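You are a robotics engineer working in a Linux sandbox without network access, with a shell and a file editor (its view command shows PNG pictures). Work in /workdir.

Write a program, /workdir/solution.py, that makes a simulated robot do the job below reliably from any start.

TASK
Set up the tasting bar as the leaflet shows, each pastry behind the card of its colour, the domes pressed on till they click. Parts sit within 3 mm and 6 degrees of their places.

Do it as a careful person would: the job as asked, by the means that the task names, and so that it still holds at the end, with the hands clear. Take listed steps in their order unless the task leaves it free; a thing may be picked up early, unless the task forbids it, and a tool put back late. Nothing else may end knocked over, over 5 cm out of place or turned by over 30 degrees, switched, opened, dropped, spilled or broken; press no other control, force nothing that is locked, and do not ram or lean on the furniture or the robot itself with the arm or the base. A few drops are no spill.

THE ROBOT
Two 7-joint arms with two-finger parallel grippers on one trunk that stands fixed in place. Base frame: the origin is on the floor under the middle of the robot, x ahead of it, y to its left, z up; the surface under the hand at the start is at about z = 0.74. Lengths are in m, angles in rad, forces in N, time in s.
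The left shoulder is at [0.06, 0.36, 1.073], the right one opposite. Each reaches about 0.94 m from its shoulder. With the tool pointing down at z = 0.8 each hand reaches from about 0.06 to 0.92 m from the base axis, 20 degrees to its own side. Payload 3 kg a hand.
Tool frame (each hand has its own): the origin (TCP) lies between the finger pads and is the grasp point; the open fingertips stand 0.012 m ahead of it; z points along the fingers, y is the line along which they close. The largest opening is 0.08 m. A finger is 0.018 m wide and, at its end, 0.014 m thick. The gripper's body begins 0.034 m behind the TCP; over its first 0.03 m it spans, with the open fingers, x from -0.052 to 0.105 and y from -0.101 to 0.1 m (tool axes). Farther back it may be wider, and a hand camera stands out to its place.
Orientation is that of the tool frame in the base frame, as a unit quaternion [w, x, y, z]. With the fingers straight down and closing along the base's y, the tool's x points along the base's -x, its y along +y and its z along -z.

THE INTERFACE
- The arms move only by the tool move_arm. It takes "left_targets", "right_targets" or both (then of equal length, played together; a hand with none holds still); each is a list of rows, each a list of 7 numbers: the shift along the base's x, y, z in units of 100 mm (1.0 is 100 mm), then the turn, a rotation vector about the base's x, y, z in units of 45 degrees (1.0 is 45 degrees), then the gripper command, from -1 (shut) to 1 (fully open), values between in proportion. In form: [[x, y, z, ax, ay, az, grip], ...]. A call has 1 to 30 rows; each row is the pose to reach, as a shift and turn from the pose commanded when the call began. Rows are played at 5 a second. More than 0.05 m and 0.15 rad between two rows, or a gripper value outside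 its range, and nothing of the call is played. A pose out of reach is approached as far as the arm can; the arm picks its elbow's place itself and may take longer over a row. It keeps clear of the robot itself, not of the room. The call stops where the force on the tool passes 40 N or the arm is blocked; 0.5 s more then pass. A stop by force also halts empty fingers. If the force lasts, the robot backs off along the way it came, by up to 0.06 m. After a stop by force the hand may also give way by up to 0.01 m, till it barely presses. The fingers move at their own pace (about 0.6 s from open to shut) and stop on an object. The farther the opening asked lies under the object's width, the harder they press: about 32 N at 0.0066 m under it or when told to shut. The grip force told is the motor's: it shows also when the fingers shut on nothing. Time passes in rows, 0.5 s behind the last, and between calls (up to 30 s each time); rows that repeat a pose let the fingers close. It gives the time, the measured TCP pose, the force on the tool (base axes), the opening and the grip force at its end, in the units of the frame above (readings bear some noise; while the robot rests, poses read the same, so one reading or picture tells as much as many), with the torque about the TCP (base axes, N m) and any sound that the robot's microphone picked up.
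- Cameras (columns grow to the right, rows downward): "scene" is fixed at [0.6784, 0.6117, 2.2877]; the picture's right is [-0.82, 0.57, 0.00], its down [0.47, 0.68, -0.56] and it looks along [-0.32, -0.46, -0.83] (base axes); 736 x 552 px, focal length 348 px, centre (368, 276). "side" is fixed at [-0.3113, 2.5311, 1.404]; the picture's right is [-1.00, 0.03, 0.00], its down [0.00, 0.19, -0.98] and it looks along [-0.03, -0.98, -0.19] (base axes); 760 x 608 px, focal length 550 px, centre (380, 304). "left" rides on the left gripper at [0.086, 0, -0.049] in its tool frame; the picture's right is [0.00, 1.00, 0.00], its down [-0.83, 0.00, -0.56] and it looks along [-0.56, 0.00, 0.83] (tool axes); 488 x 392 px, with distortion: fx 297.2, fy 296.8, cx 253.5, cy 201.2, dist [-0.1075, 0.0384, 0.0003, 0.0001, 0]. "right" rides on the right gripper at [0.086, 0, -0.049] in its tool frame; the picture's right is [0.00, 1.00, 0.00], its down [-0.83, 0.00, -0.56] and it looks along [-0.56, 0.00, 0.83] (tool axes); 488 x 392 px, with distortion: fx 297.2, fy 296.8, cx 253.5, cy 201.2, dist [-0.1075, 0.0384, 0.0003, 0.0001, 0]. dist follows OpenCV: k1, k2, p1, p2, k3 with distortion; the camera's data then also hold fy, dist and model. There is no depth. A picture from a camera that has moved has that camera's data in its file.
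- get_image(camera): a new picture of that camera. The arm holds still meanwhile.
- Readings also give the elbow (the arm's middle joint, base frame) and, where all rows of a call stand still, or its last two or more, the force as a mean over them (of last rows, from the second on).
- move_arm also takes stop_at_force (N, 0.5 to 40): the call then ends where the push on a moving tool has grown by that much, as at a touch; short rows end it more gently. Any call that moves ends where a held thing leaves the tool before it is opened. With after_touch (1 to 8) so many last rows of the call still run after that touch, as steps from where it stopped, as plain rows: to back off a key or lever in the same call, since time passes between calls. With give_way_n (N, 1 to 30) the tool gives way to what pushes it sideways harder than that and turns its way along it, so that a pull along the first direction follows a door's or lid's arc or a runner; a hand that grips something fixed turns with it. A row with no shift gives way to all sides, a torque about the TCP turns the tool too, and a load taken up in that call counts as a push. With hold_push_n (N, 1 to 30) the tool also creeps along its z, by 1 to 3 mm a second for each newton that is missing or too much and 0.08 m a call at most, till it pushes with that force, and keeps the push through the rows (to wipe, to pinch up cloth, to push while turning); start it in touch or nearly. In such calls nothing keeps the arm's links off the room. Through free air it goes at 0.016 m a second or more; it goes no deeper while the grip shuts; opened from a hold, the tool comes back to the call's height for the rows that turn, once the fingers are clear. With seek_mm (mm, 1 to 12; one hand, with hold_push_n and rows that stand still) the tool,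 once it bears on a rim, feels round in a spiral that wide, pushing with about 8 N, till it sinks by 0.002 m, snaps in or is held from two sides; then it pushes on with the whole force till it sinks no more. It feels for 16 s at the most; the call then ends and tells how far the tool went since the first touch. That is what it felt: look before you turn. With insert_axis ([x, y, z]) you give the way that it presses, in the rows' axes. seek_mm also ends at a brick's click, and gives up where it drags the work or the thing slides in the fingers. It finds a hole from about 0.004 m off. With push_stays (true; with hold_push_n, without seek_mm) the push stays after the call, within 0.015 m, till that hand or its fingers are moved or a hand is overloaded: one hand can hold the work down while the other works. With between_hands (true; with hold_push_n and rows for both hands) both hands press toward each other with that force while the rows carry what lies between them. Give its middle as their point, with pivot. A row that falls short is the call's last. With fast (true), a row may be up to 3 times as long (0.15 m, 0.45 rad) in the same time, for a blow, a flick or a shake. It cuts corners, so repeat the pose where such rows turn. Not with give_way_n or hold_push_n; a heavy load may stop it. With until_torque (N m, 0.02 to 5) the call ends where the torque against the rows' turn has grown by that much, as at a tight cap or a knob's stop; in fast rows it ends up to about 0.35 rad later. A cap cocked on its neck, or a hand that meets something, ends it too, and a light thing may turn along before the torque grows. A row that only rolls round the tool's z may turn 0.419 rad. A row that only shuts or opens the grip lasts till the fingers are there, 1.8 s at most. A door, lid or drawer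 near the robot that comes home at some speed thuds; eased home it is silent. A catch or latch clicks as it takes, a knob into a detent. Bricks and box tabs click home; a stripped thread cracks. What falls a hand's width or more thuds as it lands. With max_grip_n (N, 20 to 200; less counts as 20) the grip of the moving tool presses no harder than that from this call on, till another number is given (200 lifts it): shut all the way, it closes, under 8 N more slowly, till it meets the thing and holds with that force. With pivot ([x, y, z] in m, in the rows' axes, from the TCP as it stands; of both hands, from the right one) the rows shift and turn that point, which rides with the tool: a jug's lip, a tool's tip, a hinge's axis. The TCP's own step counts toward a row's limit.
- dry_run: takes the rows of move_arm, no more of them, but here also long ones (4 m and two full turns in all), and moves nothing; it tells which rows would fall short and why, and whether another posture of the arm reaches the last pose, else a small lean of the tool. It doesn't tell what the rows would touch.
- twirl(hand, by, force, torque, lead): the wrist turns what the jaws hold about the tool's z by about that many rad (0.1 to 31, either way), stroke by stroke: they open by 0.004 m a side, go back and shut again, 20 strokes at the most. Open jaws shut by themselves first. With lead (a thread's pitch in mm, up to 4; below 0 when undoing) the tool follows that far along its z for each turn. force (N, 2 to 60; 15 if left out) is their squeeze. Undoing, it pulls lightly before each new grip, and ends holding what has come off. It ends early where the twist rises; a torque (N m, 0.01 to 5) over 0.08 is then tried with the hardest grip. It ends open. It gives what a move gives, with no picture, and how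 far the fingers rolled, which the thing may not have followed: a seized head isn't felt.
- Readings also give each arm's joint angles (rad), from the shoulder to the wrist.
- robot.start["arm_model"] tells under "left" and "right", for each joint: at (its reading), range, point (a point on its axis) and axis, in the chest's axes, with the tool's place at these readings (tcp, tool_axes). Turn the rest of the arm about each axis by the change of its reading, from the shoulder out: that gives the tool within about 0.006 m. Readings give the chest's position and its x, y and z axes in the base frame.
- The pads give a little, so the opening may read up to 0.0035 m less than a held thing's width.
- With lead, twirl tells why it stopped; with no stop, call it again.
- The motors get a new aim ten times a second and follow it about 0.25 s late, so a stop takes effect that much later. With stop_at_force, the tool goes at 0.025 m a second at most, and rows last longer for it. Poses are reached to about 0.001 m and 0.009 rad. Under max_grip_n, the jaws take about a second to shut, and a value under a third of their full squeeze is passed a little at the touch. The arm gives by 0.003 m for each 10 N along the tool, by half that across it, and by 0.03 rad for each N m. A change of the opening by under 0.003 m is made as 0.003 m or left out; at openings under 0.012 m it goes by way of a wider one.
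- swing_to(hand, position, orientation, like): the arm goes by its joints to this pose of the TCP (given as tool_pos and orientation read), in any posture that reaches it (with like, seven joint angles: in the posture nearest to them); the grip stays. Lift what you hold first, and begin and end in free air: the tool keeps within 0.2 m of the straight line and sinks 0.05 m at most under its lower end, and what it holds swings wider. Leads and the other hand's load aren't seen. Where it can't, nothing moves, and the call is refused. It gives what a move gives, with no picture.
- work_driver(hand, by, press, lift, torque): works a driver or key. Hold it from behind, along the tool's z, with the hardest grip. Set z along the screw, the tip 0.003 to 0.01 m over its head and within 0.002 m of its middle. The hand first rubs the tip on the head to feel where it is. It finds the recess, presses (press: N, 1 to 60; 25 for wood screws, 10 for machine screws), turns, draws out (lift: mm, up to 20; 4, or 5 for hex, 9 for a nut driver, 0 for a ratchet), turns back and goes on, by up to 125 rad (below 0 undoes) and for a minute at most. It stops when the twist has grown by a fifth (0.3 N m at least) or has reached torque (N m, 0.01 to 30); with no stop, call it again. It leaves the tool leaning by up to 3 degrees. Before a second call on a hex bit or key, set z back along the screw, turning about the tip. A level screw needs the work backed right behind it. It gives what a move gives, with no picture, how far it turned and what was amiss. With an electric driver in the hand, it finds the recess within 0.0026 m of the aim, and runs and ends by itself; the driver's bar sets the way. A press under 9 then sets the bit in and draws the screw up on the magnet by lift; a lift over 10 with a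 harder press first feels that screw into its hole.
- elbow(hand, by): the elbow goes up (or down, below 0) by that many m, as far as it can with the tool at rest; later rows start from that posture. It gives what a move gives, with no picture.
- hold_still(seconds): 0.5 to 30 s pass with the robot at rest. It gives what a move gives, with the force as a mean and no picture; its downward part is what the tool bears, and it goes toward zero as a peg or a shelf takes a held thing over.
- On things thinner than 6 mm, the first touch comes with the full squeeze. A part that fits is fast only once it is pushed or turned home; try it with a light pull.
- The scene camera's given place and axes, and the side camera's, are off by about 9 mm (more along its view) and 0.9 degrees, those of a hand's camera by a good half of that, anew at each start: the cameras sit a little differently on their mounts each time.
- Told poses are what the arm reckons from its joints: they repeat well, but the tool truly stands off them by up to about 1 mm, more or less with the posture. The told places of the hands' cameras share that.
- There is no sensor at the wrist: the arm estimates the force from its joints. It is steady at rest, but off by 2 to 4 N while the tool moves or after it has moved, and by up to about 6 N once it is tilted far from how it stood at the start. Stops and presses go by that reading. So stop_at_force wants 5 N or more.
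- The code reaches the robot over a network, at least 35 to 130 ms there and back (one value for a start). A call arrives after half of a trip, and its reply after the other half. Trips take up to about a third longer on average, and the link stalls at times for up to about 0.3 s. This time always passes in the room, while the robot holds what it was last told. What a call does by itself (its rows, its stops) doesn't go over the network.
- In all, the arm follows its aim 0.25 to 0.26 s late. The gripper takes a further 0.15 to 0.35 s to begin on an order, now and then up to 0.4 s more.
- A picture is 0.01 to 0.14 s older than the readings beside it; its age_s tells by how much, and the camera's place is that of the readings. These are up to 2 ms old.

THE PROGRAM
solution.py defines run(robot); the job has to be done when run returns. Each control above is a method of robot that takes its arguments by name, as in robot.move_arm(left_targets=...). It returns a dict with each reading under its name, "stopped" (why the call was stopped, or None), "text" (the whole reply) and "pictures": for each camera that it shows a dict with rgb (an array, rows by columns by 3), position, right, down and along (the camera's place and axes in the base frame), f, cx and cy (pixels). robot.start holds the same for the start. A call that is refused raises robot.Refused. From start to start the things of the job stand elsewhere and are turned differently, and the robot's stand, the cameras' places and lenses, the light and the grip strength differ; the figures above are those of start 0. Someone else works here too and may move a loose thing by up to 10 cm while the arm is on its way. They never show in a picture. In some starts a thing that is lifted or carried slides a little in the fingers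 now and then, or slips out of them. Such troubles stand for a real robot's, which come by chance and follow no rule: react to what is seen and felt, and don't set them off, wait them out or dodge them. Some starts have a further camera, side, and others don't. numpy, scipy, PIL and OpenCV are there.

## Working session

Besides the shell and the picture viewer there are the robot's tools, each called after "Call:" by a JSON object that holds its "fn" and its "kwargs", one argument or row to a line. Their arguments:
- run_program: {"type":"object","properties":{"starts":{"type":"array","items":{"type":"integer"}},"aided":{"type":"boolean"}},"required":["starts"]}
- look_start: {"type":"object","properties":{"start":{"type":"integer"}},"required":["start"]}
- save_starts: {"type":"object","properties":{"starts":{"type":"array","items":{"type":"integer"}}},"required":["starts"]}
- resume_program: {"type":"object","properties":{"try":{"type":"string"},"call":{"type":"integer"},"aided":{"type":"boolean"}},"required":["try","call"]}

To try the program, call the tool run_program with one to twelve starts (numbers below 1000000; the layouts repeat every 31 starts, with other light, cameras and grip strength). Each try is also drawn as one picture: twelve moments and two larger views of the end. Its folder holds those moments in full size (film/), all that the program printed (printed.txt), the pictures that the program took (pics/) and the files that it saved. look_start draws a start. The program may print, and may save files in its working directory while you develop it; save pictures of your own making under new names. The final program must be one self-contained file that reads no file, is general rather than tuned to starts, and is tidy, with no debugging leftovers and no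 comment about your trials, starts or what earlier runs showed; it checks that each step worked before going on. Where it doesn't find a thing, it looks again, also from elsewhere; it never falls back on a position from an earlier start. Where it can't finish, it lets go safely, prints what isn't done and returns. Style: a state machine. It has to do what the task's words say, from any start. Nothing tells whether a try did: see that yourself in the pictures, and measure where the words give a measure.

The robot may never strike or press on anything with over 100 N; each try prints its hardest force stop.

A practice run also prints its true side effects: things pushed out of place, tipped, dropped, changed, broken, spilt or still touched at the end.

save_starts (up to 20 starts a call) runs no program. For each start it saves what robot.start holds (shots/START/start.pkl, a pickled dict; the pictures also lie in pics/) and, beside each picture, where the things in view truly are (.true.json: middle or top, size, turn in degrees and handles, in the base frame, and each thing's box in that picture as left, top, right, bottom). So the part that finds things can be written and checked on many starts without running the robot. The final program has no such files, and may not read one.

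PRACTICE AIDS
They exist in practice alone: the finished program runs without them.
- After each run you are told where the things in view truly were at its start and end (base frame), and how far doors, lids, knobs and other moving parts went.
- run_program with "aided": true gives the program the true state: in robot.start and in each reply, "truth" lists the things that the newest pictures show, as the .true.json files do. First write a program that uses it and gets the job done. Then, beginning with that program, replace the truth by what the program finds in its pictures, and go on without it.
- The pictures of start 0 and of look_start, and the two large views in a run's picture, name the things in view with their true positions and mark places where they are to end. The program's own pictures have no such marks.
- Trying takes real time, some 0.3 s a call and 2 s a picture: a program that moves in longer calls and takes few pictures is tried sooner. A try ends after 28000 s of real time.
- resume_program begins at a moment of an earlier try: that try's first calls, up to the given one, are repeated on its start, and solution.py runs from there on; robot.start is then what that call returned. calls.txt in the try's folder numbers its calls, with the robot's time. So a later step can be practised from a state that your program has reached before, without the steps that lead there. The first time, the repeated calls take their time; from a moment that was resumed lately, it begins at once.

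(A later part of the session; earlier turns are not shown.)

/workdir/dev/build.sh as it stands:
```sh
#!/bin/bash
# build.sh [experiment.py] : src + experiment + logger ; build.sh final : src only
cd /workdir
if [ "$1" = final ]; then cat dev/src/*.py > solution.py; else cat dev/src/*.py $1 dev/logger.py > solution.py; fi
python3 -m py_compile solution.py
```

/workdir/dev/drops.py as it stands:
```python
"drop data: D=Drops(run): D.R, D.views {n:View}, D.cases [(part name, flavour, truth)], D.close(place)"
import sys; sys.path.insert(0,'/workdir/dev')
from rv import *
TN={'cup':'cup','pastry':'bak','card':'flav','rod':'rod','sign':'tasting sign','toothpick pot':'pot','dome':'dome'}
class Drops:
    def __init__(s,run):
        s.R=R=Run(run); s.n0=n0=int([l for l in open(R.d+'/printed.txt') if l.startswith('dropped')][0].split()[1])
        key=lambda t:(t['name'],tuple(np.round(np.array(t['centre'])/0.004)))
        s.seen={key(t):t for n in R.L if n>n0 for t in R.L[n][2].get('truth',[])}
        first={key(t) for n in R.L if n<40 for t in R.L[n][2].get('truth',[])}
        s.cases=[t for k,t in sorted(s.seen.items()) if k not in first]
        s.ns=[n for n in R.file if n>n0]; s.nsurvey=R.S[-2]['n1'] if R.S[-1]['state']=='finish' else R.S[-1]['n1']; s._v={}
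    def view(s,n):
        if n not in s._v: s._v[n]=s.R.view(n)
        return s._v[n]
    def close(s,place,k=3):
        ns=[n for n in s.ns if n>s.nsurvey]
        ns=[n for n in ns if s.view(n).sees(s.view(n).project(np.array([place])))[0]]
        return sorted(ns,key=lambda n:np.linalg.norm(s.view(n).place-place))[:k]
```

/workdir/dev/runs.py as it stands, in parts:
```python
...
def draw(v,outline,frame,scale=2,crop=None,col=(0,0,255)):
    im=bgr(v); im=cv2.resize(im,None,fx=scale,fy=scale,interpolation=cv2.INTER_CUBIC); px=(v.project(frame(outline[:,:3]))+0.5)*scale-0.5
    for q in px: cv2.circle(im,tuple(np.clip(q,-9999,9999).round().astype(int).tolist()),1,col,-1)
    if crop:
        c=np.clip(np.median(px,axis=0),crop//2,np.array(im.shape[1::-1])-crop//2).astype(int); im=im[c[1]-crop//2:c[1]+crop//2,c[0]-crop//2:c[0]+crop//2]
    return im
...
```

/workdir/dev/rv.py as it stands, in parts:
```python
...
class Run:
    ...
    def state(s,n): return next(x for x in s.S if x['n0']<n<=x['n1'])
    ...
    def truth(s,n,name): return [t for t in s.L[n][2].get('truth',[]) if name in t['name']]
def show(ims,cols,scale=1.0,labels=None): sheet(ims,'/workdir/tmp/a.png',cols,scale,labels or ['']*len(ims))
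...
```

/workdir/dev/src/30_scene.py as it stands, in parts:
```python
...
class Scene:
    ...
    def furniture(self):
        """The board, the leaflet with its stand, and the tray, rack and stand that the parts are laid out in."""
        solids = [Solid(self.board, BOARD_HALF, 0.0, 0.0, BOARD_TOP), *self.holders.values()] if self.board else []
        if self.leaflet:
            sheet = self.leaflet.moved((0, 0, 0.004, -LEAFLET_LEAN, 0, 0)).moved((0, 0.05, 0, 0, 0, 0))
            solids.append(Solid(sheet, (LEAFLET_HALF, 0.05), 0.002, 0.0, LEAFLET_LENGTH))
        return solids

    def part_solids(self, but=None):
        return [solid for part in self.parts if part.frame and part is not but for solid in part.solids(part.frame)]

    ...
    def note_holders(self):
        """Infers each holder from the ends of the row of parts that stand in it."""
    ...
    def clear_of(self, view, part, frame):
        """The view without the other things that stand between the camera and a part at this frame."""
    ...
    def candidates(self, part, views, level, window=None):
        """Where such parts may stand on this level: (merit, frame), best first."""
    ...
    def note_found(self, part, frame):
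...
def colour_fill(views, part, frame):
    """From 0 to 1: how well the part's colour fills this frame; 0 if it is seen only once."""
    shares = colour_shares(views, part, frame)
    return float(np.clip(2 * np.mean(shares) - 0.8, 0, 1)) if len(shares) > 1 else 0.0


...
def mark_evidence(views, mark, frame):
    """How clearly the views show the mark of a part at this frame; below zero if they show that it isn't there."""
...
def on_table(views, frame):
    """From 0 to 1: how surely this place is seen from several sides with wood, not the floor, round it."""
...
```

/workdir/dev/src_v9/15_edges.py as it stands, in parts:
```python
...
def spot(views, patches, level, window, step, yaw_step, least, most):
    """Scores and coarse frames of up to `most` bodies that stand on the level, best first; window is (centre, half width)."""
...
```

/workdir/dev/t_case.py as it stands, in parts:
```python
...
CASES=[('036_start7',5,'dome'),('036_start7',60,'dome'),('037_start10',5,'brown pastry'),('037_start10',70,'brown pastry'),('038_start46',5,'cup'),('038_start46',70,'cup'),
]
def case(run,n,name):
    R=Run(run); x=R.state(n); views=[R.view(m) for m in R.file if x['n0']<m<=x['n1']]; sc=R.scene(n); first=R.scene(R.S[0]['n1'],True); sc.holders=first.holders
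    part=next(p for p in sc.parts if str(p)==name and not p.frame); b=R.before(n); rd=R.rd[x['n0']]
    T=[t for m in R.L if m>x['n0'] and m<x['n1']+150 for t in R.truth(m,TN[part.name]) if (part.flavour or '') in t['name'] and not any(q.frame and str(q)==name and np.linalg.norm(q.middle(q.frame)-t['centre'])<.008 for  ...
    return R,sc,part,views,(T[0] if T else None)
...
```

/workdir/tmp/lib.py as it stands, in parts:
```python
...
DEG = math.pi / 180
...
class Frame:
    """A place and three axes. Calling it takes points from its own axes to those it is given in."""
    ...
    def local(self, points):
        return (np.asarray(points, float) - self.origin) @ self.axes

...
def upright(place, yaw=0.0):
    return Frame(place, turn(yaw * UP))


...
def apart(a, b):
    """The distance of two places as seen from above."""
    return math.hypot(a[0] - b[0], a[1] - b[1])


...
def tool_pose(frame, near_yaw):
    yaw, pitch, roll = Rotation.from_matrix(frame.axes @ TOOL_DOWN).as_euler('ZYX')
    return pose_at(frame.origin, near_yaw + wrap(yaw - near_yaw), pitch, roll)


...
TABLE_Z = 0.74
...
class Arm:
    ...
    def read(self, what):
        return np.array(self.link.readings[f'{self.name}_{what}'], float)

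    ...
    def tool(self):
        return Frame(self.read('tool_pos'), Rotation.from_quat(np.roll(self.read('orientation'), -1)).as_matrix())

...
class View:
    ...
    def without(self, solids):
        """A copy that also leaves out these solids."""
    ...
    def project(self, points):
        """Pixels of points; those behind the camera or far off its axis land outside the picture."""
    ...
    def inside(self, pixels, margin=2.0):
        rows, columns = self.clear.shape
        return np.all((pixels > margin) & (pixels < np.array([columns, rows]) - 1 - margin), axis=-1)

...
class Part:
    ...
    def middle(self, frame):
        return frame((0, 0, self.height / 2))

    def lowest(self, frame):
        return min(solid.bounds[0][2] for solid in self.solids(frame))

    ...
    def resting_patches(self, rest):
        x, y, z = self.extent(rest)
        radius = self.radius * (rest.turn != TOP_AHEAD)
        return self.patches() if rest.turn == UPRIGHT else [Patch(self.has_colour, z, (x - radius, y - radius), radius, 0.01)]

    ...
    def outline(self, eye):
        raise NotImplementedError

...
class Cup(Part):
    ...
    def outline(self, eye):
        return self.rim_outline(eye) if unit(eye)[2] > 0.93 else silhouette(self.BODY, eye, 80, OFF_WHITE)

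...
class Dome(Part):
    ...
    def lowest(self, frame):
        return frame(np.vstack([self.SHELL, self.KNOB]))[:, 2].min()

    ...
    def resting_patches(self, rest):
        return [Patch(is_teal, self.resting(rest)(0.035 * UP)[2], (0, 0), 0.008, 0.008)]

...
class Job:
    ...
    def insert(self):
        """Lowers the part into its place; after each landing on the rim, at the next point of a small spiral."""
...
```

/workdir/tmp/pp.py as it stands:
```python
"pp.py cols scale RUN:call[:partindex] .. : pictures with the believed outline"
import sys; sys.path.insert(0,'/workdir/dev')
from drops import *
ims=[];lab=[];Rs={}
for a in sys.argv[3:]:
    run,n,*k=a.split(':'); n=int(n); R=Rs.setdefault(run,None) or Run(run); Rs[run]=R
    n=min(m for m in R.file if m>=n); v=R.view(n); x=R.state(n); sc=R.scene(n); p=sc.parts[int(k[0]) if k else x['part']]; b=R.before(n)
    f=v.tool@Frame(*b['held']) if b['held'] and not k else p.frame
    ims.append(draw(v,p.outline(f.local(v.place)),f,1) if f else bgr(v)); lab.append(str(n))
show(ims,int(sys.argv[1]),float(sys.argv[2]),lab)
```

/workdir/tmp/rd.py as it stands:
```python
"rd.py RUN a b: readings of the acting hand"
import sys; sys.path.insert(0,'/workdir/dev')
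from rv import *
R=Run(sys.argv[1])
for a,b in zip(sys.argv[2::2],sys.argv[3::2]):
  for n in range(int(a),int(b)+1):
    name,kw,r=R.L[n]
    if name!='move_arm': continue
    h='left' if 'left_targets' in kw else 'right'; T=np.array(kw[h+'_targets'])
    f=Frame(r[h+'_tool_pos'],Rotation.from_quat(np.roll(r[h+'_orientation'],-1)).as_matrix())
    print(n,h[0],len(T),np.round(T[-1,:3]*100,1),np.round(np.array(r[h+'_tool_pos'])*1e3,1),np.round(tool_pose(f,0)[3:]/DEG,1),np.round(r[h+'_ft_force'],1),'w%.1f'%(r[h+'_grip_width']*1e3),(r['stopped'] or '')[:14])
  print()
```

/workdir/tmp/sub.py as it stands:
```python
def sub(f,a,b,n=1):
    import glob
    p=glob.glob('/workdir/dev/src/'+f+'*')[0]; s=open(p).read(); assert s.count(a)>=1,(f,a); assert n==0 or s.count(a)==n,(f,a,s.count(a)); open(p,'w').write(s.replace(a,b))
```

```bash
cd /workdir; sed -n '276,330p' runs/051_start117/trace.txt | grep " rod " | grep -v "survey >" | cut -c1-130 | head -14; cat > tmp/ta.py <<'E'
"ta.py RUN truthname a b: changes of the truth of all things of that name"
import sys; sys.path.insert(0,'/workdir/dev')
from drops import *
R=Run(sys.argv[1]); a,b=map(int,sys.argv[3:5]); seen=[]
for n in R.L:
    if a<=n<=b:
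        for t in R.truth(n,sys.argv[2]):
            if not any(np.abs(np.subtract(t['centre'],c)).max()<float(sys.argv[5] if len(sys.argv)>5 else .0025) and abs(t['tilt']-k)<2 for c,k in seen):
                seen.append((t['centre'],t['tilt'])); print(n,R.state(n)['state'][:3],t['centre'],t['yaw'],t['tilt'],end=' | ')
E
python3 tmp/ta.py 051_start117 rod 1320 1830 .01;  python3 tmp/rd.py 051_start117 1672 1684 | cut -c1-200
```

```text
1756 2741 aim > INSERT rod r H(0.0,3.0 p0.0 y0.0 0.98 54) H(0.0,0.0 p0.0 y0.0 1.00 55)
1760 2746 insert > RELEASE rod r left22.0
1763 2749 release > CHECK rod r
1765 2749 check > CHOOSE rod r M(-0.4,2.8 0.80 57)
1766 2749 choose > APPROACH rod r cost 3 yaw -80>-71 pitch 0 Seat
1766 2764 approach > GRASP rod r M(0.3,-1.9 0.93 111)
1773 2773 grasp > CARRY rod r M(0.1,-0.2 0.99 100) H(0.0,0.0 p0.0 y0.0 0.93 56)
1780 2778 carry > AIM rod r
1782 2781 aim > INSERT rod r H(0.0,0.0 p0.0 y0.0 0.79 48) B(1.0,0.1 0.95 62) H(0.0,0.0 p0.0 y0.0 0.72 44) B(1.5,-0.0 0.86 50)
1786 2787 insert > RELEASE rod r left19.8
1789 2791 release > CHECK rod r
1791 2791 check > CHOOSE rod r B(1.3,0.2 0.94 48) M(0.4,0.3 0.84 101)
1792 2791 choose > APPROACH rod r cost 5 yaw -70>-51 pitch 0 Seat
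1792 2799 approach > SURVEY rod r M(6.7,-24.7 0.53 63) M(4.0,-2.1 0.35 42) !!not where it was
1320 ins [0.804, -0.002, 0.813] 93.0 0 | 1320 ins [0.807, -0.072, 0.813] 93.0 0 | 1334 gra [0.808, -0.072, 0.843] 93.0 0 | 1672 r 6 [ 0.  0. 30.] [ 415.7 -231.3  784.8] [96.8 34.9 -0.1] [ 3.9 -1.2  1.4] w14.6 
1675 r 16 [  5.4 -95.2 116. ] [ 421.5 -327.2  900.9] [100.4 -55.1  -0.5] [-1.4  1.8 -3.6] w14.6 
1677 r 2 [-0.4  0.7 -3. ] [ 420.7 -325.6  898.3] [ 99.4 -54.9   0.7] [-1.4  1.9 -3.2] w14.6 
1678 r 12 [  0.4  -0.9 -45.5] [ 421.1 -326.4  852.2] [ 99.8 -55.3   0.2] [-0.8  1.9 -1.7] w14.6 
1680 r 2 [ 0.  -0.1 -7.4] [ 420.9 -326.7  845.1] [100.5 -55.   -0.6] [-0.5  1.6 -1.7] w14.6 
1681 r 25 [  0.2   0.2 -24.3] [ 421.4 -326.6  842.4] [ 99.8 -55.3   0.2] [-0.8  2.4 -1.5] w14.6 stopped in row
1682 r 22 [  0.    0.  -21.6] [ 421.6 -326.6  842.4] [ 99.8 -55.3   0.2] [-0.9  2.4 -1.5] w14.6 stopped in row
1683 r 3 [0. 0. 0.] [ 421.6 -326.6  842.5] [ 99.8 -55.3   0.2] [-0.7  0.9  4.8] w23.6 
1684 r 6 [ 0.  0. 60.] [ 420.9 -326.9  902.2] [ 99.8 -55.3   0.2] [-1.5  2.2 -3.5] w23.6 
Traceback (most recent call last):
  File "/workdir/tmp/ta.py", line 9, in <module>
    seen.append((t['centre'],t['tilt'])); print(n,R.state(n)['state'][:3],t['centre'],t['yaw'],t['tilt'],end=' | ')
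                                                  ~~~~~~~^^^
  File "/workdir/dev/rv.py", line 27, in state
    def state(s,n): return next(x for x in s.S if x['n0']<n<=x['n1'])
                           ~~~~^^^^^^^^^^^^^^^^^^^^^^^^^^^^^^^^^^^^^^
StopIteration
```

```bash
cd /workdir; sed -i "s/def state(s,n): return next(x for x in s.S if x\['n0'\]<n<=x\['n1'\])/def state(s,n): return next(x for x in s.S if n<=x['n1'])/" dev/rv.py; python3 tmp/ta.py 051_start117 rod 1320 1830 .01; python3 tmp/pp.py 3 0.9 051_start117:1584 051_start117:1587 051_start117:1685 051_start117:1766 2>&1 | tail -1;  sed -n '300,345p' runs/051_start117/trace.txt | grep " rod " | grep -v "survey >" | cut -c1-130 | head -14
```

```text
1320 ins [0.804, -0.002, 0.813] 93.0 0 | 1320 ins [0.807, -0.072, 0.813] 93.0 0 | 1334 gra [0.808, -0.072, 0.843] 93.0 0 | 1336 sur [0.734, -0.08, 0.869] 93.0 0 | 1337 sur [0.734, -0.08, 0.827] 93.0 0 | 1527 gra [0.804, -0.002, 0.843] 93.0 0 | 1529 sur [0.789, -0.01, 0.86] 93.0 0 | 1530 sur [0.764, -0.063, 0.779] 103.0 81 | 1530 sur [0.716, -0.092, 0.825] 91.0 20 | 1531 sur [0.741, -0.031, 0.76] -136.0 76 | 1531 sur [0.692, -0.174, 0.748] -20.0 90 | 1588 gra [0.739, -0.036, 0.757] -128.0 79 | 1592 gra [0.74, -0.029, 0.782] -139.0 72 | 1595 car [0.424, -0.325, 0.865] 155.0 4 | 1598 aim [0.424, -0.325, 0.817] 155.0 4 | 1601 ins [0.424, -0.325, 0.806] 155.0 4 | 1603 rel [0.417, -0.307, 0.802] 114.0 21 | 1604 rel [0.419, -0.267, 0.748] -173.0 90 | 1672 gra [0.42, -0.267, 0.777] -173.0 90 | 1675 car [0.42, -0.32, 0.864] 128.0 0 | 1678 aim [0.419, -0.319, 0.816] 128.0 0 | 1683 rel [0.426, -0.332, 0.805] 126.0 13 | 1684 rel [0.459, -0.377, 0.748] 33.0 90 | 1753 gra [0.459, -0.377, 0.778] 33.0 90 | 1756 car [0.519, -0.379, 0.867] 95.0 0 | 1759 aim [0.52, -0.379, 0.815] 95.0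 0 | 1779 gra [0.52, -0.379, 0.836] 94.0 0 | 1782 car [0.662, -0.087, 0.879] 103.0 1 | 1785 aim [0.661, -0.089, 0.847] 103.0 0 | 1788 ins [0.662, -0.088, 0.82] 103.0 0 | 2033 3172 choose > APPROACH rod r cost 5 yaw -10>-11 pitch 0 Seat
2033 3206 approach > SURVEY rod r !!not where it was
2093 3273 choose > APPROACH rod l cost 4 yaw -30>-31 pitch 0 Seat
2093 3309 approach > SURVEY rod l !!not where it was
2193 3459 choose > CHOOSE rod l cost 4 yaw -30>-31 pitch 0 Seat
2193 3459 choose > FINISH rod l cost 4 yaw -30>-31 pitch 0 Seat
2193 3492 finish > DONE rod l
```

```bash
cd /workdir; cat dev/t_refind.py | head -40; cat tmp/dbg_fall.py | head -40
```

```text
"t_refind.py name RUN..: forget that part in each later survey and find it again (everywhere)"
import sys,time; sys.path.insert(0,'/workdir/dev')
from drops import *
for run in sys.argv[2:]:
    R=Run(run); o=[]
    for x in R.S[1:]:
        if x['state']!='survey': continue
        sc=R.scene(x['n1'],True); ps=[p for p in sc.parts if str(p)==sys.argv[1] and p.frame and not (p.seat and sc.is_covered(p.seat))]
        if not ps: continue
        p=ps[0]; f,seat=p.frame,p.seat; p.frame=p.seat=None; sc.parts=[q for q in sc.parts if q.frame or q is p]; sc.holders=R.scene(R.S[0]['n1'],True).holders
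        views=[R.view(n) for n in R.file if x['n0']<n<=x['n1']]; sc.mistaken=[(p,p.middle(f))]; t=time.time()
        sc.find_missing(views,True)
        o.append('%d:%s%s'%(x['n1'],'none' if not p.frame else '%.0fmm t%.0f'%(np.linalg.norm(p.frame.origin-f.origin)*1e3,p.frame.tilt/DEG),'' if p.seat is seat else '!seat'))
    print(run,*o,flush=True)
import sys; sys.path.insert(0,'/workdir/dev')
from t_case import *
i=int(sys.argv[1]); run,n,name=CASES[i]
R,sc,part,views,t=case(run,n,name); print(t and (t['centre'],t['yaw'],t['tilt']), len(views))
sc.parts=[p for p in sc.parts if p.frame or p is part]; others=sc.part_solids()
bare=lambda level:[v.without(s for s in others if s.bounds[1][2]>level+.013) for v in views]
for rest,height in itertools.product([r for r in part.rests if r.grips],(0.0,0.02,BOARD_TOP,0.052)):
    ys=part.yaw_step or (rest.turn==TOP_AHEAD)*6*DEG
    for k,(s,place) in enumerate(spot(bare(TABLE_Z+height),part.resting_patches(rest),TABLE_Z+height,None,0.003,ys,0.05,12)):
        if t and apart(place.origin,t['centre'])>0.04: continue
        f,share,count,seen=sc.measure_fallen(part,views,place@part.resting(rest))
        print(np.round(np.array(rest.turn)/DEG),height,'#%d score %.2f'%(k,s),np.round(place.origin[:2],3),round(place.yaw/DEG),'share %.2f'%share,count,'tilt %.0f'%(f.tilt/DEG),'err',t and np.round((part.middle(f)-t['centre'])*1e3),sc.is_borne(part,f),sc.could_stand(part,f),'fill %.2f trust %.2f mark %.2f'%(colour_fill(bare(part.lowest(f)+.003),part,f),sc.trust(part,views,f),mark_evidence(views,part.mark,f)))
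if t:
    c=np.array(t['centre']); near=sorted([v for v in views if v.inside(v.project(c))],key=lambda v:np.linalg.norm(v.place-c))[:5]
    ims=[]; crop=lambda im,v:cv2.resize(cv2.getRectSubPix(im,(int(max(.13,2.6*part.half[0])*297/np.linalg.norm(v.place-c)),)*2,tuple(map(float,v.project(c)))),(290,290),interpolation=cv2.INTER_CUBIC)
    for v in near: ims.append(crop(bgr(v),v))
    for v in near: ims.append(crop(cv2.cvtColor((part.has_colour(v)*255).astype(np.uint8),cv2.COLOR_GRAY2BGR),v))
    show(ims,5,1)
```

```bash
cd /workdir; cat dev/t_case.py; grep -n "survey >" runs/051_start117/trace.txt | cut -c1-40 | tail -12
```

```text
"t_case.py [filter]: logged drop cases: finder and planner"
import sys,time; sys.path.insert(0,'/workdir/dev')
from drops import *
CASES=[('036_start7',5,'dome'),('036_start7',60,'dome'),('037_start10',5,'brown pastry'),('037_start10',70,'brown pastry'),('038_start46',5,'cup'),('038_start46',70,'cup'),
]
def case(run,n,name):
    R=Run(run); x=R.state(n); views=[R.view(m) for m in R.file if x['n0']<m<=x['n1']]; sc=R.scene(n); first=R.scene(R.S[0]['n1'],True); sc.holders=first.holders
    part=next(p for p in sc.parts if str(p)==name and not p.frame); b=R.before(n); rd=R.rd[x['n0']]
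    T=[t for m in R.L if m>x['n0'] and m<x['n1']+150 for t in R.truth(m,TN[part.name]) if (part.flavour or '') in t['name'] and not any(q.frame and str(q)==name and np.linalg.norm(q.middle(q.frame)-t['centre'])<.008 for q in sc.parts)]
    return R,sc,part,views,(T[0] if T else None)
if __name__=='__main__':
  for i,(run,n,name) in enumerate(CASES):
    if not any(a==str(i) or a in name or a=='all' for a in sys.argv[1:]): continue
    R,sc,part,views,t=case(run,n,name); t0=time.time(); notes=[]
    sc.parts=[p for p in sc.parts if p.frame or p is part]; nf=sc.note_found; sc.find_missing(views,True); part.frame or (sc.find_missing(views,True,.15),print("(weak)",end="")); f=part.frame
    line='%d %s %s truth %s: '%(i,run[1:3]+'_'+run[9:],name,t and (t['centre'],t['tilt']))
    line+='t%.0f err%s'%(f.tilt/DEG,t and np.round((part.middle(f)-t['centre'])*1e3).astype(int).tolist()) if f else 'NOT FOUND'
    line+=' %.0fs'%(time.time()-t0)
    if f and not part.seat:
        arms=fake_arms(R); seat=next(s for s in sc.open_seats() if s.takes(part))
        for _ in range(6):
            jobs=[(part,seat)]; pl=next_plan(sc,arms,jobs,[]) or clearing_plan(sc,arms,jobs,[p for p in sc.parts if p.frame and not p.seat and p.stands_free],[])
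            if not pl: line+=' NO PLAN'; break
            line+=' %s%s%d>%d[%.0f]'%(pl.part.name[:3]+':' if pl.part is not part else '',pl.arm.name[0],round(pl.pick[4]/DEG),round(pl.place[4]/DEG),pl.cost)
            if isinstance(pl.seat,Seat): break
            pl.part.frame=pl.seat.frame; pl.part.is_askew=pl.seat.frame.tilt>.1
    print(line,'%.0fs'%(time.time()-t0),flush=True)
245:1401 2200 survey > CHOOSE rod r Rto(
249:1463 2306 survey > CHOOSE rod r Rto(
253:1532 2413 survey > CHOOSE rod r Rto(
262:1606 2555 survey > CHOOSE rod r Rto(
271:1686 2684 survey > CHOOSE rod r Rto(
290:1797 2866 survey > CHOOSE rod r Rto(
293:1858 2968 survey > CHOOSE rod l Rto(
296:1917 3070 survey > CHOOSE rod r Rto(
299:1979 3172 survey > CHOOSE rod l Rto(
302:2038 3273 survey > CHOOSE rod r Rto(
305:2100 3375 survey > SURVEY rod l Rto(
306:2154 3459 survey > CHOOSE rod l Rto(
```

```bash
cd /workdir; python3 - <<'E'
import re
s=open('dev/t_case.py').read()
s=s.replace("('038_start46',70,'cup'),\n","('038_start46',70,'cup'),\n('051_start117',1540,'rod'),('051_start117',1800,'rod'),('051_start117',2160,'rod'),('051_start114',1090,'rod'),('051_start117',1345,'rod'),\n")
open('dev/t_case.py','w').write(s)
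E
python3 dev/t_case.py 7 9 10; python3 tmp/dbg_fall.py 7
```

```text
7 51_117 rod truth ([0.692, -0.174, 0.748], 90): t0 err[-303, 821, 66] 35s l0>0[3] 36s
9 51_114 rod truth ([0.85, 0.123, 0.829], 0): t0 err[0, 0, 0] 37s l-20>-20[4] 37s
10 51_117 rod truth ([0.734, -0.08, 0.827], 0): t0 err[0, 0, 2] 36s r0>0[3] 36s
([0.692, -0.174, 0.748], -20.0, 90) 15
[ 0. 90.  0.] 0.0 #9 score 0.40 [ 0.694 -0.17 ] 72 share 0.78 419 tilt 90 err [ 0. -0.  0.] True True fill 0.40 trust 1.00 mark 0.00
```

View /workdir/tmp/a.png

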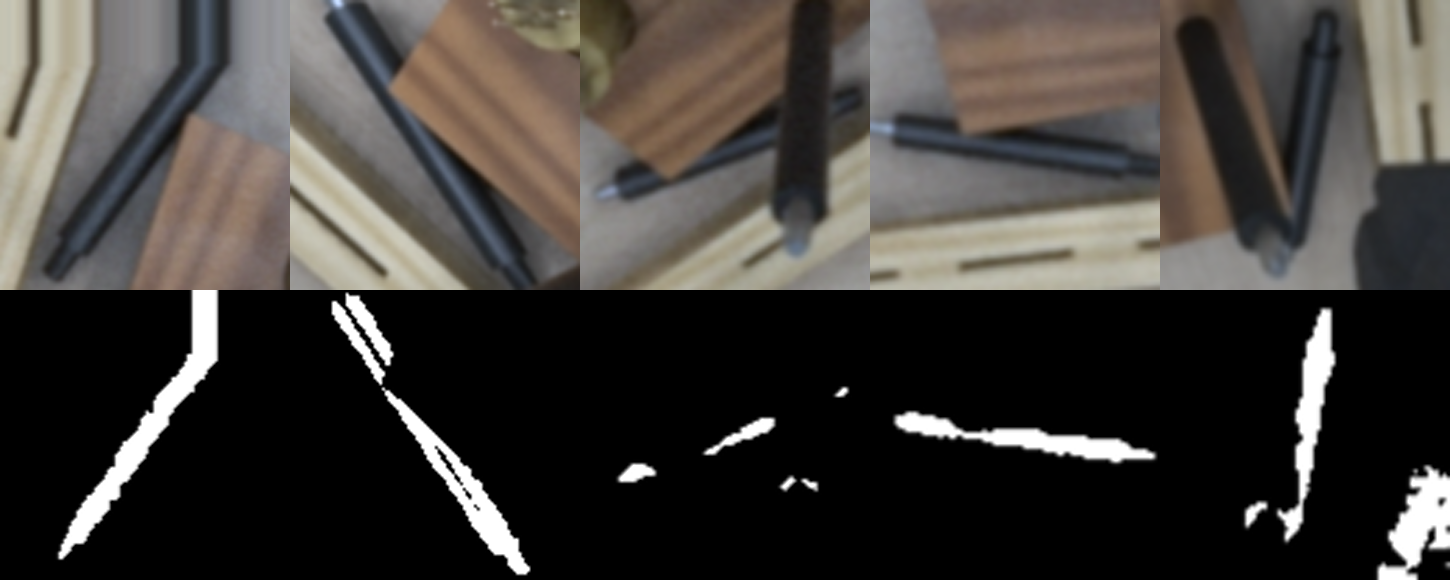

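```bash
cd /workdir; sed -n '/^def level_map/,$p' dev/src/15_edges.py; cat > tmp/q.py <<'E'
import sys; sys.path.insert(0,'/workdir/dev')
from t_case import *
R,sc,part,views,t=case(*CASES[7]); rest=part.rests[1]
for others in (sc.part_solids(),sc.part_solids()+sc.furniture()[:1]):
  bare=[v.without(others) for v in views]
  print([(round(s,2),np.round(p.origin[:2],2).tolist(),round(on_table(views,p),2)) for s,p in spot(bare,part.resting_patches(rest),TABLE_Z,None,0.003,6*DEG,0.2,12)])
print([(round(m,2),np.round(f.origin,2).tolist(),round(on_table(views,upright((*f.origin[:2],TABLE_Z))),2)) for m,f in sc.candidates(part,views,TABLE_Z+.008)[:4]])
c=np.array([.389,.647,.8]); near=sorted([v for v in views if v.inside(v.project(c))],key=lambda v:np.linalg.norm(v.place-c))[:2]
f=sc.candidates(part,views,TABLE_Z+.008)[0][1]
show([draw(v,part.outline(f.local(v.place)),f,1) for v in near],2,1)
E
python3 tmp/q.py | sed 's/np.float[0-9]*//g'
```

```text
def level_map(views, test, grid, z):
    """On the level z: 1 where the views pass the test, -1 where they fail it, 0 where none sees the place."""
    points = np.dstack([*grid, np.full(grid[0].shape, z)])
    total, weights = np.zeros(grid[0].shape), np.zeros(grid[0].shape)
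    for view in views:
        distance2 = np.sum((points - view.place) ** 2, axis=2)
        near = distance2 < 0.7 ** 2
        pixels = view.project(points[near])
        weight = view.sees(pixels) / distance2[near] ** 2
        total[near] += weight * (2 * sample(test(view).astype(np.float32), pixels) - 1)
        weights[near] += weight
    return (total / np.maximum(weights, 1e-9)).astype(np.float32)


def spot(views, patches, level, window, step, yaw_step, least, most):
    """Scores and coarse frames of up to `most` bodies that stand on the level, best first; window is (centre, half width)."""
    spans = [WORK_X, WORK_Y] if window is None else [(c - window[1], c + window[1]) for c in window[0][:2]]
    grid = np.meshgrid(*[np.arange(*span, step) for span in spans], indexing='ij')
    maps = [level_map(views, patch.test, grid, level + patch.height) for patch in patches]
    yaws = np.arange(0, math.pi, yaw_step) if yaw_step else [0.0]
    best, best_yaw = np.full(grid[0].shape, -1.0), np.zeros(grid[0].shape)
    for yaw in yaws:
        scores = []
        for patch, evidence in zip(patches, maps):
            n = int((math.hypot(*patch.half) + patch.radius + patch.rim) / step) + 1
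            gx, gy = np.meshgrid(*[np.arange(-n, n + 1) * step] * 2, indexing='ij')
            c, s = math.cos(yaw), math.sin(yaw)
            beyond = np.hypot(np.maximum(np.abs(c * gx + s * gy) - patch.half[0], 0),
                              np.maximum(np.abs(c * gy - s * gx) - patch.half[1], 0)) - patch.radius
            core, rim = beyond <= 0, (beyond > 0) & (beyond < patch.rim)
            kernel = (core / core.sum() - rim / rim.sum()) / 2
            scores.append(cv2.filter2D(evidence, -1, kernel, borderType=cv2.BORDER_CONSTANT))
        score = (np.min(scores, axis=0) * 3 + np.mean(scores, axis=0)) / 4
        best_yaw[score > best] = yaw
        best = np.maximum(best, score)
    found = []
    spacing = max(0.03, max(patch.half[0] for patch in patches))
    while len(found) < most and best.max() > least:
        at = np.unravel_index(np.argmax(best), best.shape)
        found.append((best[at], upright((grid[0][at], grid[1][at], level), best_yaw[at])))
        best[np.hypot(grid[0] - grid[0][at], grid[1] - grid[1][at]) < spacing] = -1
    return found
[((0.58), [0.41, 0.71], (0.0)), ((0.47), [0.57, 0.76], (0.37)), ((0.47), [0.51, 0.71], (0.17)), ((0.46), [0.93, -0.66], (0.86)), ((0.45), [0.96, 0.66], (0.65)), ((0.43), [0.83, 0.76], (0.37)), ((0.42), [0.91, 0.76], (0.41)), ((0.42), [0.77, 0.76], (0.21)), ((0.41), [0.75, 0.66], (0.83)), ((0.4), [0.69, -0.17], 1.0), ((0.39), [0.86, -0.66], (0.86)), ((0.38), [0.89, 0.66], (0.8))]
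[((0.58), [0.41, 0.71], (0.0)), ((0.47), [0.57, 0.76], (0.37)), ((0.47), [0.51, 0.71], (0.17)), ((0.46), [0.93, -0.66], (0.86)), ((0.45), [0.96, 0.66], (0.65)), ((0.43), [0.83, 0.76], (0.37)), ((0.42), [0.91, 0.76], (0.41)), ((0.42), [0.77, 0.76], (0.21)), ((0.42), [0.7, -0.17], 1.0), ((0.41), [0.75, 0.66], (0.83)), ((0.39), [0.86, -0.66], (0.86)), ((0.38), [0.89, 0.66], (0.8))]
[((0.37), [0.39, 0.65, 0.75], (0.67)), ((0.19), [0.39, 0.65, 0.75], (0.56)), ((0.13), [0.9, -0.67, 0.75], (0.79)), (0.12, [0.87, -0.64, 0.75], (0.99))]
```

View /workdir/tmp/a.png

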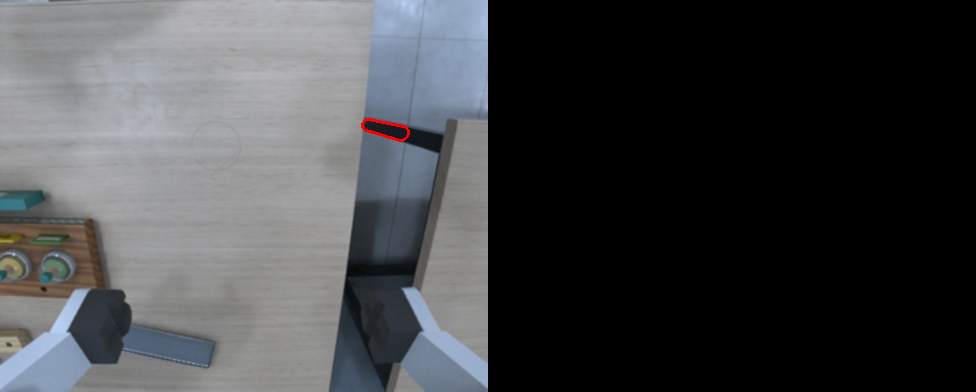

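```bash
cd /workdir; grep -rn "trodden" dev/*.py tmp/mkexp.py tmp/b_*.py dev/src | cut -c1-170; cat > tmp/e.py <<'E'
from sub import sub
sub('30',"        self.trodden = []       # places where things have stood, which are surely on the table\n","        self.area = None        # the polygon round the parts as they were laid out, which is surely on the table\n")
sub('30','''        """Spots for this rest on the table, among the places where things have stood, as far from all else as can be.
''','''        """Spots for this rest on the table, within the parts' area, as far from all else as can be.
''')
sub('30','''        hull = cv2.convexHull(np.array(self.trodden, np.float32)[:, :2].copy())
''','')
sub('30','''if cv2.pointPolygonTest(hull, (p[0], p[1]), False) > 0 and apart(p, (0, 0)) < 0.75])''','''if self.nearness(p) == 1 and apart(p, (0, 0)) < 0.75])''')
sub('30','''    def fallback_spots(self, part):''','''    def nearness(self, place):
        """1 within the parts' area, and less the farther out of it this place is."""
        inside = 0.0 if self.area is None else cv2.pointPolygonTest(self.area, (place[0], place[1]), True)
        return math.exp(-(min(0.0, inside) / 0.25) ** 2)

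    def fallback_spots(self, part):''')
sub('30','''            for _, place in spot(bare(level), part.resting_patches(rest), level, None, 0.003, yaw_step, 0.2, 5):
''','''            spotted = spot(bare(level), part.resting_patches(rest), level, None, 0.003, yaw_step, 0.2, 40)
            for _, place in sorted(spotted, key=lambda entry: -entry[0] * self.nearness(entry[1].origin))[:5]:
''')
sub('30','''                    fill = colour_fill(bare(part.lowest(frame) + 0.003), part, frame)
''','''                    fill = colour_fill([self.clear_of(view, part, frame) for view in bare(part.lowest(frame) + 0.003)], part, frame)
''')
sub('30','''        return on_table(views, upright((*place[:2], TABLE_Z))) * min(1.0, 1 + mark_evidence(views, part.mark, frame)) * 0.9 ** (doubts ** 2)
''','''        return (self.nearness(place) * on_table(views, upright((*place[:2], TABLE_Z)))
                * min(1.0, 1 + mark_evidence(views, part.mark, frame)) * 0.9 ** (doubts ** 2))
''')
sub('30','''        self.trodden.append(part.middle(frame))
''','')
sub('30','''                    self.note_found(group.pop(0), frame)
        self.note_holders()
''','''                    self.note_found(group.pop(0), frame)
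        self.note_holders()
        if self.area is None:
            places = [self.board.origin] + [part.frame.origin for part in self.parts if part.frame]
            self.area = cv2.convexHull(np.array([place[:2] for place in places], np.float32))
''')
E
(cd tmp; python3 e.py)
```

```text
dev/final_052.py:1203:        self.trodden = []       # places where things have stood, which are surely on the table
dev/final_052.py:1301:        hull = cv2.convexHull(np.array(self.trodden, np.float32)[:, :2].copy())
dev/final_052.py:1465:        self.trodden.append(part.middle(frame))
dev/rv.py:34:        sc.trodden=[np.array(f[0]) for f,k in s.S[0]['parts'] if f]; return sc
dev/t_plan.py:19:    sc.trodden=[p.frame.origin for p in sc.parts if p.frame]
tmp/mkexp.py:6:blob=base64.b64encode(pickle.dumps(dict(x=x,arm_model=st['arm_model'],chest=st['chest position'],trodden=[np.array(f[0]) for f,k in R.S[0]['parts'] if f],f
tmp/mkexp.py:17:    sc.trodden=_S['trodden']; job.surveys=1
dev/src/30_scene.py:23:        self.trodden = []       # places where things have stood, which are surely on the table
dev/src/30_scene.py:121:        hull = cv2.convexHull(np.array(self.trodden, np.float32)[:, :2].copy())
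dev/src/30_scene.py:291:        self.trodden.append(part.middle(frame))
```

```bash
cd /workdir; sed -i "s/sc.trodden=\[np.array(f\[0\]) for f,k in s.S\[0\]\['parts'\] if f\]/sc.area=cv2.convexHull(np.array([f[0][:2] for f,k in s.S[0]['parts'] if f]+[s.S[0]['board'][0][:2]],np.float32))/" dev/rv.py; sed -i "s/sc.trodden=_S\['trodden'\]/sc.area=cv2.convexHull(np.array([p[:2] for p in _S['trodden']],np.float32))/" tmp/mkexp.py; python3 dev/t_case.py 7 8; for r in 105 56; do echo; echo $r; grep " sign " runs/051_start$r/trace.txt | grep -v "survey >\|carry > AIM\|release >" | cut -c1-140 | sed 's/^\([0-9]*\) [0-9]* /\1 /;s/ sign / /' | head -34; done
```

```text
(weak)7 51_117 rod truth ([0.692, -0.174, 0.748], 90): t90 err[0, 0, 0] 88s r-20>70[14] r0>0[3] 91s
(weak)8 51_117 rod truth ([0.692, -0.174, 0.748], 90): t90 err[0, 0, 1] 72s r-20>70[13] r0>0[3] 75s

105
767 choose > APPROACH l cost 7 yaw -90>-90 pitch -10 Spot
767 approach > GRASP l M(-0.1,-0.9 0.95 239)
773 grasp > CARRY l M(0.3,-0.2 1.00 172) H(0.3,-0.1 p0.1 y0.1 1.00 148)
780 carry > SURVEY l H(0.0,0.0 p0.0 y0.0 0.01 2) !!slipped out
1006 choose > APPROACH l cost 9 yaw 80>90 pitch 35 Spot
1006 approach > GRASP l M(-0.2,0.1 1.00 167) M(-0.2,0.1 1.00 167)
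1010 grasp > CARRY l M(-3.6,-21.7 1.00 93) M(-0.0,-2.0 1.00 95) left1.9 H(0.0,0.1 p0.1 y-0.1 1.00 70)
1019 carry > SURVEY l H(0.0,0.0 p0.0 y0.0 0.00 0) !!slipped out
1078 choose > APPROACH l cost 11 yaw -95>-90 pitch 35 Spot
1078 approach > GRASP l M(0.0,-0.8 1.00 166) M(0.0,-0.7 1.00 168)
1085 grasp > SURVEY l M(2.2,25.3 0.99 92) M(-0.7,-9.0 1.00 95) !!not between the fingers
1143 choose > APPROACH l cost 12 yaw 85>90 pitch 35 Spot
1143 approach > GRASP l M(-0.6,-0.0 1.00 167) M(-0.6,-0.0 1.00 167)
1150 grasp > CARRY l M(-1.9,-23.2 1.00 93) M(0.3,4.0 1.00 95) left2.0 H(-0.1,0.3 p0.2 y0.1 1.00 69)
1161 aim > INSERT l H(0.0,0.0 p0.0 y0.0 0.22 15) H(0.0,0.0 p0.0 y0.0 0.28 19)
1165 insert > RELEASE l left20.5
1170 check > SURVEY l !!did not stay where it was set down
1227 choose > APPROACH l cost 15 yaw -89>-90 pitch 28 Spot
1227 approach > GRASP l M(0.1,-0.4 1.00 151) M(0.1,-0.4 1.00 152)
1234 grasp > CARRY l M(-0.1,14.5 1.00 88) M(0.1,-0.0 1.00 89) H(0.1,-0.4 p-0.3 y0.1 1.00 63)
1243 carry > SURVEY l H(0.0,0.0 p0.0 y0.0 0.01 1) !!slipped out
1302 choose > CHOOSE l cost 15 yaw -89>-90 pitch 28 Spot
1302 choose > FINISH l cost 15 yaw -89>-90 pitch 28 Spot
1302 finish > DONE l

56
1481 choose > APPROACH l cost 3 yaw -73>-88 pitch 0 Seat
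1481 approach > GRASP l M(0.9,-0.9 1.00 222)
1487 grasp > CARRY l M(-0.0,-0.2 0.83 104) H(-0.0,-0.3 p0.4 y-0.1 1.00 105)
1554 choose > APPROACH l cost 11 yaw -91>-90 pitch 35 Spot
1554 approach > GRASP l M(0.3,-0.2 1.00 157) M(0.3,-0.2 1.00 157)
1561 grasp > CARRY l M(-0.5,-23.1 1.00 88) M(-0.2,0.0 1.00 88) H(-0.1,-0.5 p-0.3 y-0.1 1.00 70)
1570 aim > INSERT l H(0.0,0.0 p0.0 y0.0 0.87 60) H(0.0,0.0 p0.0 y0.0 0.86 59)
1574 insert > RELEASE l left20.6
1579 check > CHOOSE l M(-1.8,10.7 0.67 46) M(-1.7,10.5 0.67 46)
1580 choose > APPROACH l cost 27 yaw 85>-225 pitch -48 Spot
1580 approach > SURVEY l !!not where it was
1680 choose > APPROACH l cost 4 yaw -35>-88 pitch 0 Seat
1680 approach > SURVEY l M(-4.9,3.4 0.72 166) M(0.9,-0.8 0.75 159) M(4.8,-4.7 0.71 105) M(-46.6,33.7 0.58 102) !!not where it was
1741 choose > APPROACH l cost 6 yaw -35>-88 pitch 0 Seat
1741 approach > GRASP l M(0.4,-0.1 0.99 222)
1748 grasp > SURVEY l M(0.2,0.0 0.94 117) H(0.0,0.0 p0.0 y0.0 0.29 32) !!slipped out
1810 choose > APPROACH l cost 7 yaw -35>-88 pitch 28 Seat
1810 approach > GRASP l M(0.3,-0.0 1.00 130)
1817 grasp > CARRY l M(0.1,0.3 1.00 93) H(0.2,0.0 p-0.0 y0.0 1.00 73)
1824 carry > SURVEY l H(0.0,0.0 p0.0 y0.0 0.00 0) !!slipped out
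1881 choose > APPROACH l cost 9 yaw -32>-88 pitch 0 Seat
1881 approach > GRASP l M(0.4,-0.3 1.00 223)
1888 grasp > CARRY l M(0.4,-0.0 0.89 112) H(0.0,-0.3 p0.4 y-0.1 1.00 106)
1897 aim > INSERT l H(0.0,0.0 p0.0 y0.0 0.97 103) B(0.6,-0.0 1.00 55) H(0.0,0.0 p0.0 y0.0 1.00 106) B(0.2,0.3 1.00 51)
1901 insert > RELEASE l left19.2
1906 check > CHOOSE l B(-0.2,0.2 1.00 58) M(0.3,-0.3 1.00 224)
1907 choose > SURVEY l cost 9 yaw -32>-88 pitch 0 Seat
1953 choose > FINISH l cost 9 yaw -32>-88 pitch 0 Seat
1953 finish > DONE l
```

```bash
cd /workdir; cat > tmp/tb.py <<'E'
"tb.py RUN name a b : per call: tool, width, squeeze, truth"
import sys; sys.path.insert(0,'/workdir/dev')
from drops import *
R=Run(sys.argv[1]); name=sys.argv[2]; r=list(map(int,sys.argv[3:]))
for a,b in zip(r[::2],r[1::2]):
  for n in range(a,b+1):
    nm,kw,rep=R.L[n]
    if nm!='move_arm': continue
    h='left' if 'left_targets' in kw else 'right'; rd=R.rd[n]; tool=Frame(rd[h+'_tool_pos'],Rotation.from_quat(np.roll(rd[h+'_orientation'],-1)).as_matrix()); p=tool_pose(tool,0)
    t=sorted(R.truth(n,name),key=lambda t:np.linalg.norm(t['centre']-tool.origin))
    print(n,R.state(n)['state'][:3],len(kw[h+'_targets']),np.round(np.r_[p[:3]*1e3,p[3:5]/DEG]).astype(int).tolist(),'w%.1f F%.0f'%(rd[h+'_grip_width']*1e3,rd[h+'_grasp_force']),t and (np.round(tool.local(t[0]['centre'])*1e3).astype(int).tolist(),t[0]['centre'][2],t[0]['tilt']),(rep['stopped'] or '')[:60],rep.get('heard') or '')
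  print()
E
python3 tmp/tb.py 051_start105 sign 777 782 1015 1021 1155 1170 1239 1245; python3 tmp/tb.py 051_start56 sign 1566 1579 1752 1755 1821 1826; grep -h "slipped out" runs/0[345]*/printed.txt /dev/null | sort | uniq -c | sort -rn | head -20; for d in runs/0[345]*; do c=$(grep "slipped out" $d/printed.txt | cut -d: -f1 | tr '\n' ','); [ -n "$c" ] && echo -n "${d#runs/}: $c  "; done
```

```text
777 gra 2 [555, 163, 778, -90, -10] w39.8 F0 ([-59, 0, 27], 0.762, 0)  
778 gra 3 [556, 163, 778, -90, -10] w18.0 F32 ([-60, 0, 25], 0.763, 0)  
779 gra 6 [555, 163, 808, -90, -10] w18.0 F32 ([-60, 0, 26], 0.792, 0)  
782 car 14 [450, 495, 835, -90, -10] w0.0 F25 ([-105, 18, 107], 0.749, 90) stopped in row 12 (left hand): the held thing left the tool; 

1015 gra 3 [485, 467, 755, 80, 35] w64.0 F0 ([75, 0, 59], 0.749, 90) stopped in row 3 (left hand): the force on the tool changed  
1016 gra 2 [485, 467, 755, 80, 35] w64.0 F0 ([75, 0, 59], 0.749, 90) stopped in row 2 (left hand): the force on the tool changed  
1017 gra 3 [485, 467, 755, 80, 35] w45.0 F32 ([75, 0, 59], 0.749, 90)  
1018 gra 6 [485, 467, 785, 80, 35] w45.0 F32 ([75, 0, 59], 0.779, 90)  
1021 car 17 [520, 453, 1016, 90, -56] w22.8 F0 ([148, -9, 244], 0.756, 90) stopped in row 17 (left hand): the held thing left the tool; 

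1155 gra 3 [538, 667, 755, 85, 35] w64.0 F0 ([76, 0, 60], 0.749, 90) stopped in row 3 (left hand): the force on the tool changed  
1156 gra 2 [538, 667, 755, 85, 35] w64.0 F0 ([75, 0, 60], 0.749, 90) stopped in row 2 (left hand): the force on the tool changed  
1157 gra 3 [538, 667, 755, 85, 35] w45.0 F32 ([75, 0, 60], 0.749, 90)  
1158 gra 6 [538, 666, 785, 85, 35] w45.0 F33 ([76, -1, 60], 0.779, 90)  
1161 car 17 [500, 533, 1016, 90, -55] w45.0 F32 ([75, 0, 60], 0.92, 90)  
1163 aim 2 [500, 533, 1012, 90, -56] w45.0 F32 ([75, 0, 60], 0.917, 90)  
1164 aim 12 [500, 532, 967, 90, -55] w45.0 F32 ([75, 0, 60], 0.871, 90)  
1166 ins 2 [499, 533, 960, 90, -56] w45.0 F32 ([75, 0, 59], 0.864, 90)  
1167 ins 25 [501, 532, 956, 90, -55] w45.0 F32 ([75, 0, 60], 0.86, 90) stopped in row 8 (left hand): the force on the tool changed  
1168 ins 21 [501, 532, 956, 90, -55] w45.0 F32 ([75, 0, 60], 0.86, 90) stopped in row 4 (left hand): the force on the tool changed  
1169 rel 3 [501, 533, 956, 90, -56] w54.0 F0 ([75, -1, 60], 0.86, 90)  
1170 rel 6 [501, 533, 1016, 90, -55] w54.0 F0 ([125, -1, 94], 0.86, 90)  

1239 gra 3 [502, 582, 755, -89, 28] w64.0 F0 ([82, -1, 50], 0.749, 90) stopped in row 3 (left hand): the force on the tool changed  
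1240 gra 2 [502, 582, 755, -89, 28] w63.9 F0 ([82, -1, 50], 0.749, 90)  
1241 gra 3 [502, 582, 755, -89, 28] w45.0 F32 ([82, 0, 50], 0.749, 90)  
1242 gra 6 [501, 582, 784, -89, 28] w45.0 F32 ([82, 0, 50], 0.778, 90)  
1245 car 17 [484, 576, 897, -90, -9] w0.0 F17 ([103, 5, 134], 0.749, 90) stopped in row 8 (left hand): the held thing left the tool;  

1566 gra 3 [504, -147, 773, -91, 35] w18.1 F37 ([78, 0, 66], 0.763, 180)  
1567 gra 6 [505, -147, 803, -91, 35] w18.1 F37 ([78, 0, 67], 0.793, 180)  
1570 car 22 [620, 371, 1021, -90, -55] w18.1 F37 ([78, 1, 67], 0.919, 90)  
1572 aim 2 [620, 371, 1019, -90, -55] w18.1 F38 ([78, 0, 67], 0.916, 90)  
1573 aim 12 [620, 371, 973, -90, -55] w18.1 F37 ([79, 1, 66], 0.871, 90)  
1575 ins 2 [620, 371, 966, -90, -55] w18.1 F37 ([79, 0, 67], 0.863, 90)  
1576 ins 25 [620, 371, 962, -90, -55] w18.1 F37 ([78, 0, 67], 0.86, 90) stopped in row 7 (left hand): the force on the tool changed  
1577 ins 21 [620, 371, 962, -90, -55] w18.1 F37 ([79, 0, 66], 0.86, 90) stopped in row 4 (left hand): the force on the tool changed  
1578 rel 3 [620, 371, 962, -90, -55] w27.0 F0 ([79, 0, 66], 0.86, 90)  
1579 rel 6 [620, 371, 1022, -89, -55] w27.0 F0 ([128, 0, 100], 0.86, 90)  

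1752 gra 2 [482, 479, 776, -35, 0] w40.0 F0 ([-45, 0, 14], 0.762, 0)  
1753 gra 3 [482, 479, 776, -35, 0] w18.1 F37 ([-45, 0, 13], 0.763, 0)  
1754 gra 6 [482, 479, 806, -35, 0] w0.0 F28 ([-44, 1, 44], 0.762, 0) stopped in row 6 (left hand): the held thing left the tool;  

1821 gra 2 [481, 481, 779, -35, 28] w40.0 F0 ([-48, -1, -6], 0.762, 0)  
1822 gra 3 [481, 481, 779, -35, 28] w18.1 F37 ([-48, 0, -8], 0.763, 0)  
1823 gra 6 [481, 481, 809, -35, 28] w18.1 F37 ([-48, 0, -6], 0.792, 0)  
1826 car 27 [504, 487, 824, -35, 17] w0.0 F29 ([-43, -14, 51], 0.762, 0) stopped in row 4 (left hand): the held thing left the tool;  

      9 sign: slipped out
      5 yellow pastry: slipped out
      5 dome: slipped out
      3 toothpick pot: slipped out
      3 green card: slipped out
      3 cup: slipped out
      2 yellow card: slipped out
      2 purple pastry: slipped out
      2 purple card: slipped out
      2 green pastry: slipped out
      1 rod: slipped out
      1 brown pastry: slipped out
030_start0: green card,  030_start19: green card,  031_start2: yellow card,  031_start7: toothpick pot,  033_start47: yellow card,sign,  033_start49: purple pastry,  033_start51: cup,yellow pastry,dome,  034_start51: sign,sign,  035_start46: green pastry,  042_start34: purple pastry,  042_start53: dome,dome,  048_start35: dome,  048_start57: green pastry,  049_start101: brown pastry,  049_start104: cup,  049_start120: purple card,  049_start122: sign,  049_start123: dome,rod,  051_start105: toothpick pot,sign,sign,sign,  051_start106: purple card,  051_start56: green card,toothpick pot,sign,sign,  052_start202: yellow pastry,yellow pastry,yellow pastry,yellow pastry,  052_start207: cup,  
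```

```bash
cd /workdir; cat tmp/pp.py; python3 tmp/pp.py 3 0.9 051_start105:1150 051_start105:1153 051_start105:1165 051_start105:1171 051_start56:1580 051_start56:$(python3 -c "
import sys; sys.path.insert(0,'/workdir/dev')
from rv import *
R=Run('051_start56'); print(min(n for n in R.file if n>1580))")
```

```text
"pp.py cols scale RUN:call[:partindex] .. : pictures with the believed outline"
import sys; sys.path.insert(0,'/workdir/dev')
from drops import *
ims=[];lab=[];Rs={}
for a in sys.argv[3:]:
    run,n,*k=a.split(':'); n=int(n); R=Rs.setdefault(run,None) or Run(run); Rs[run]=R
    n=min(m for m in R.file if m>=n); v=R.view(n); x=R.state(n); sc=R.scene(n); p=sc.parts[int(k[0]) if k else x['part']]; b=R.before(n)
    f=v.tool@Frame(*b['held']) if b['held'] and not k else p.frame
    ims.append(draw(v,p.outline(f.local(v.place)),f,1) if f else bgr(v)); lab.append(str(n))
show(ims,int(sys.argv[1]),float(sys.argv[2]),lab)
```

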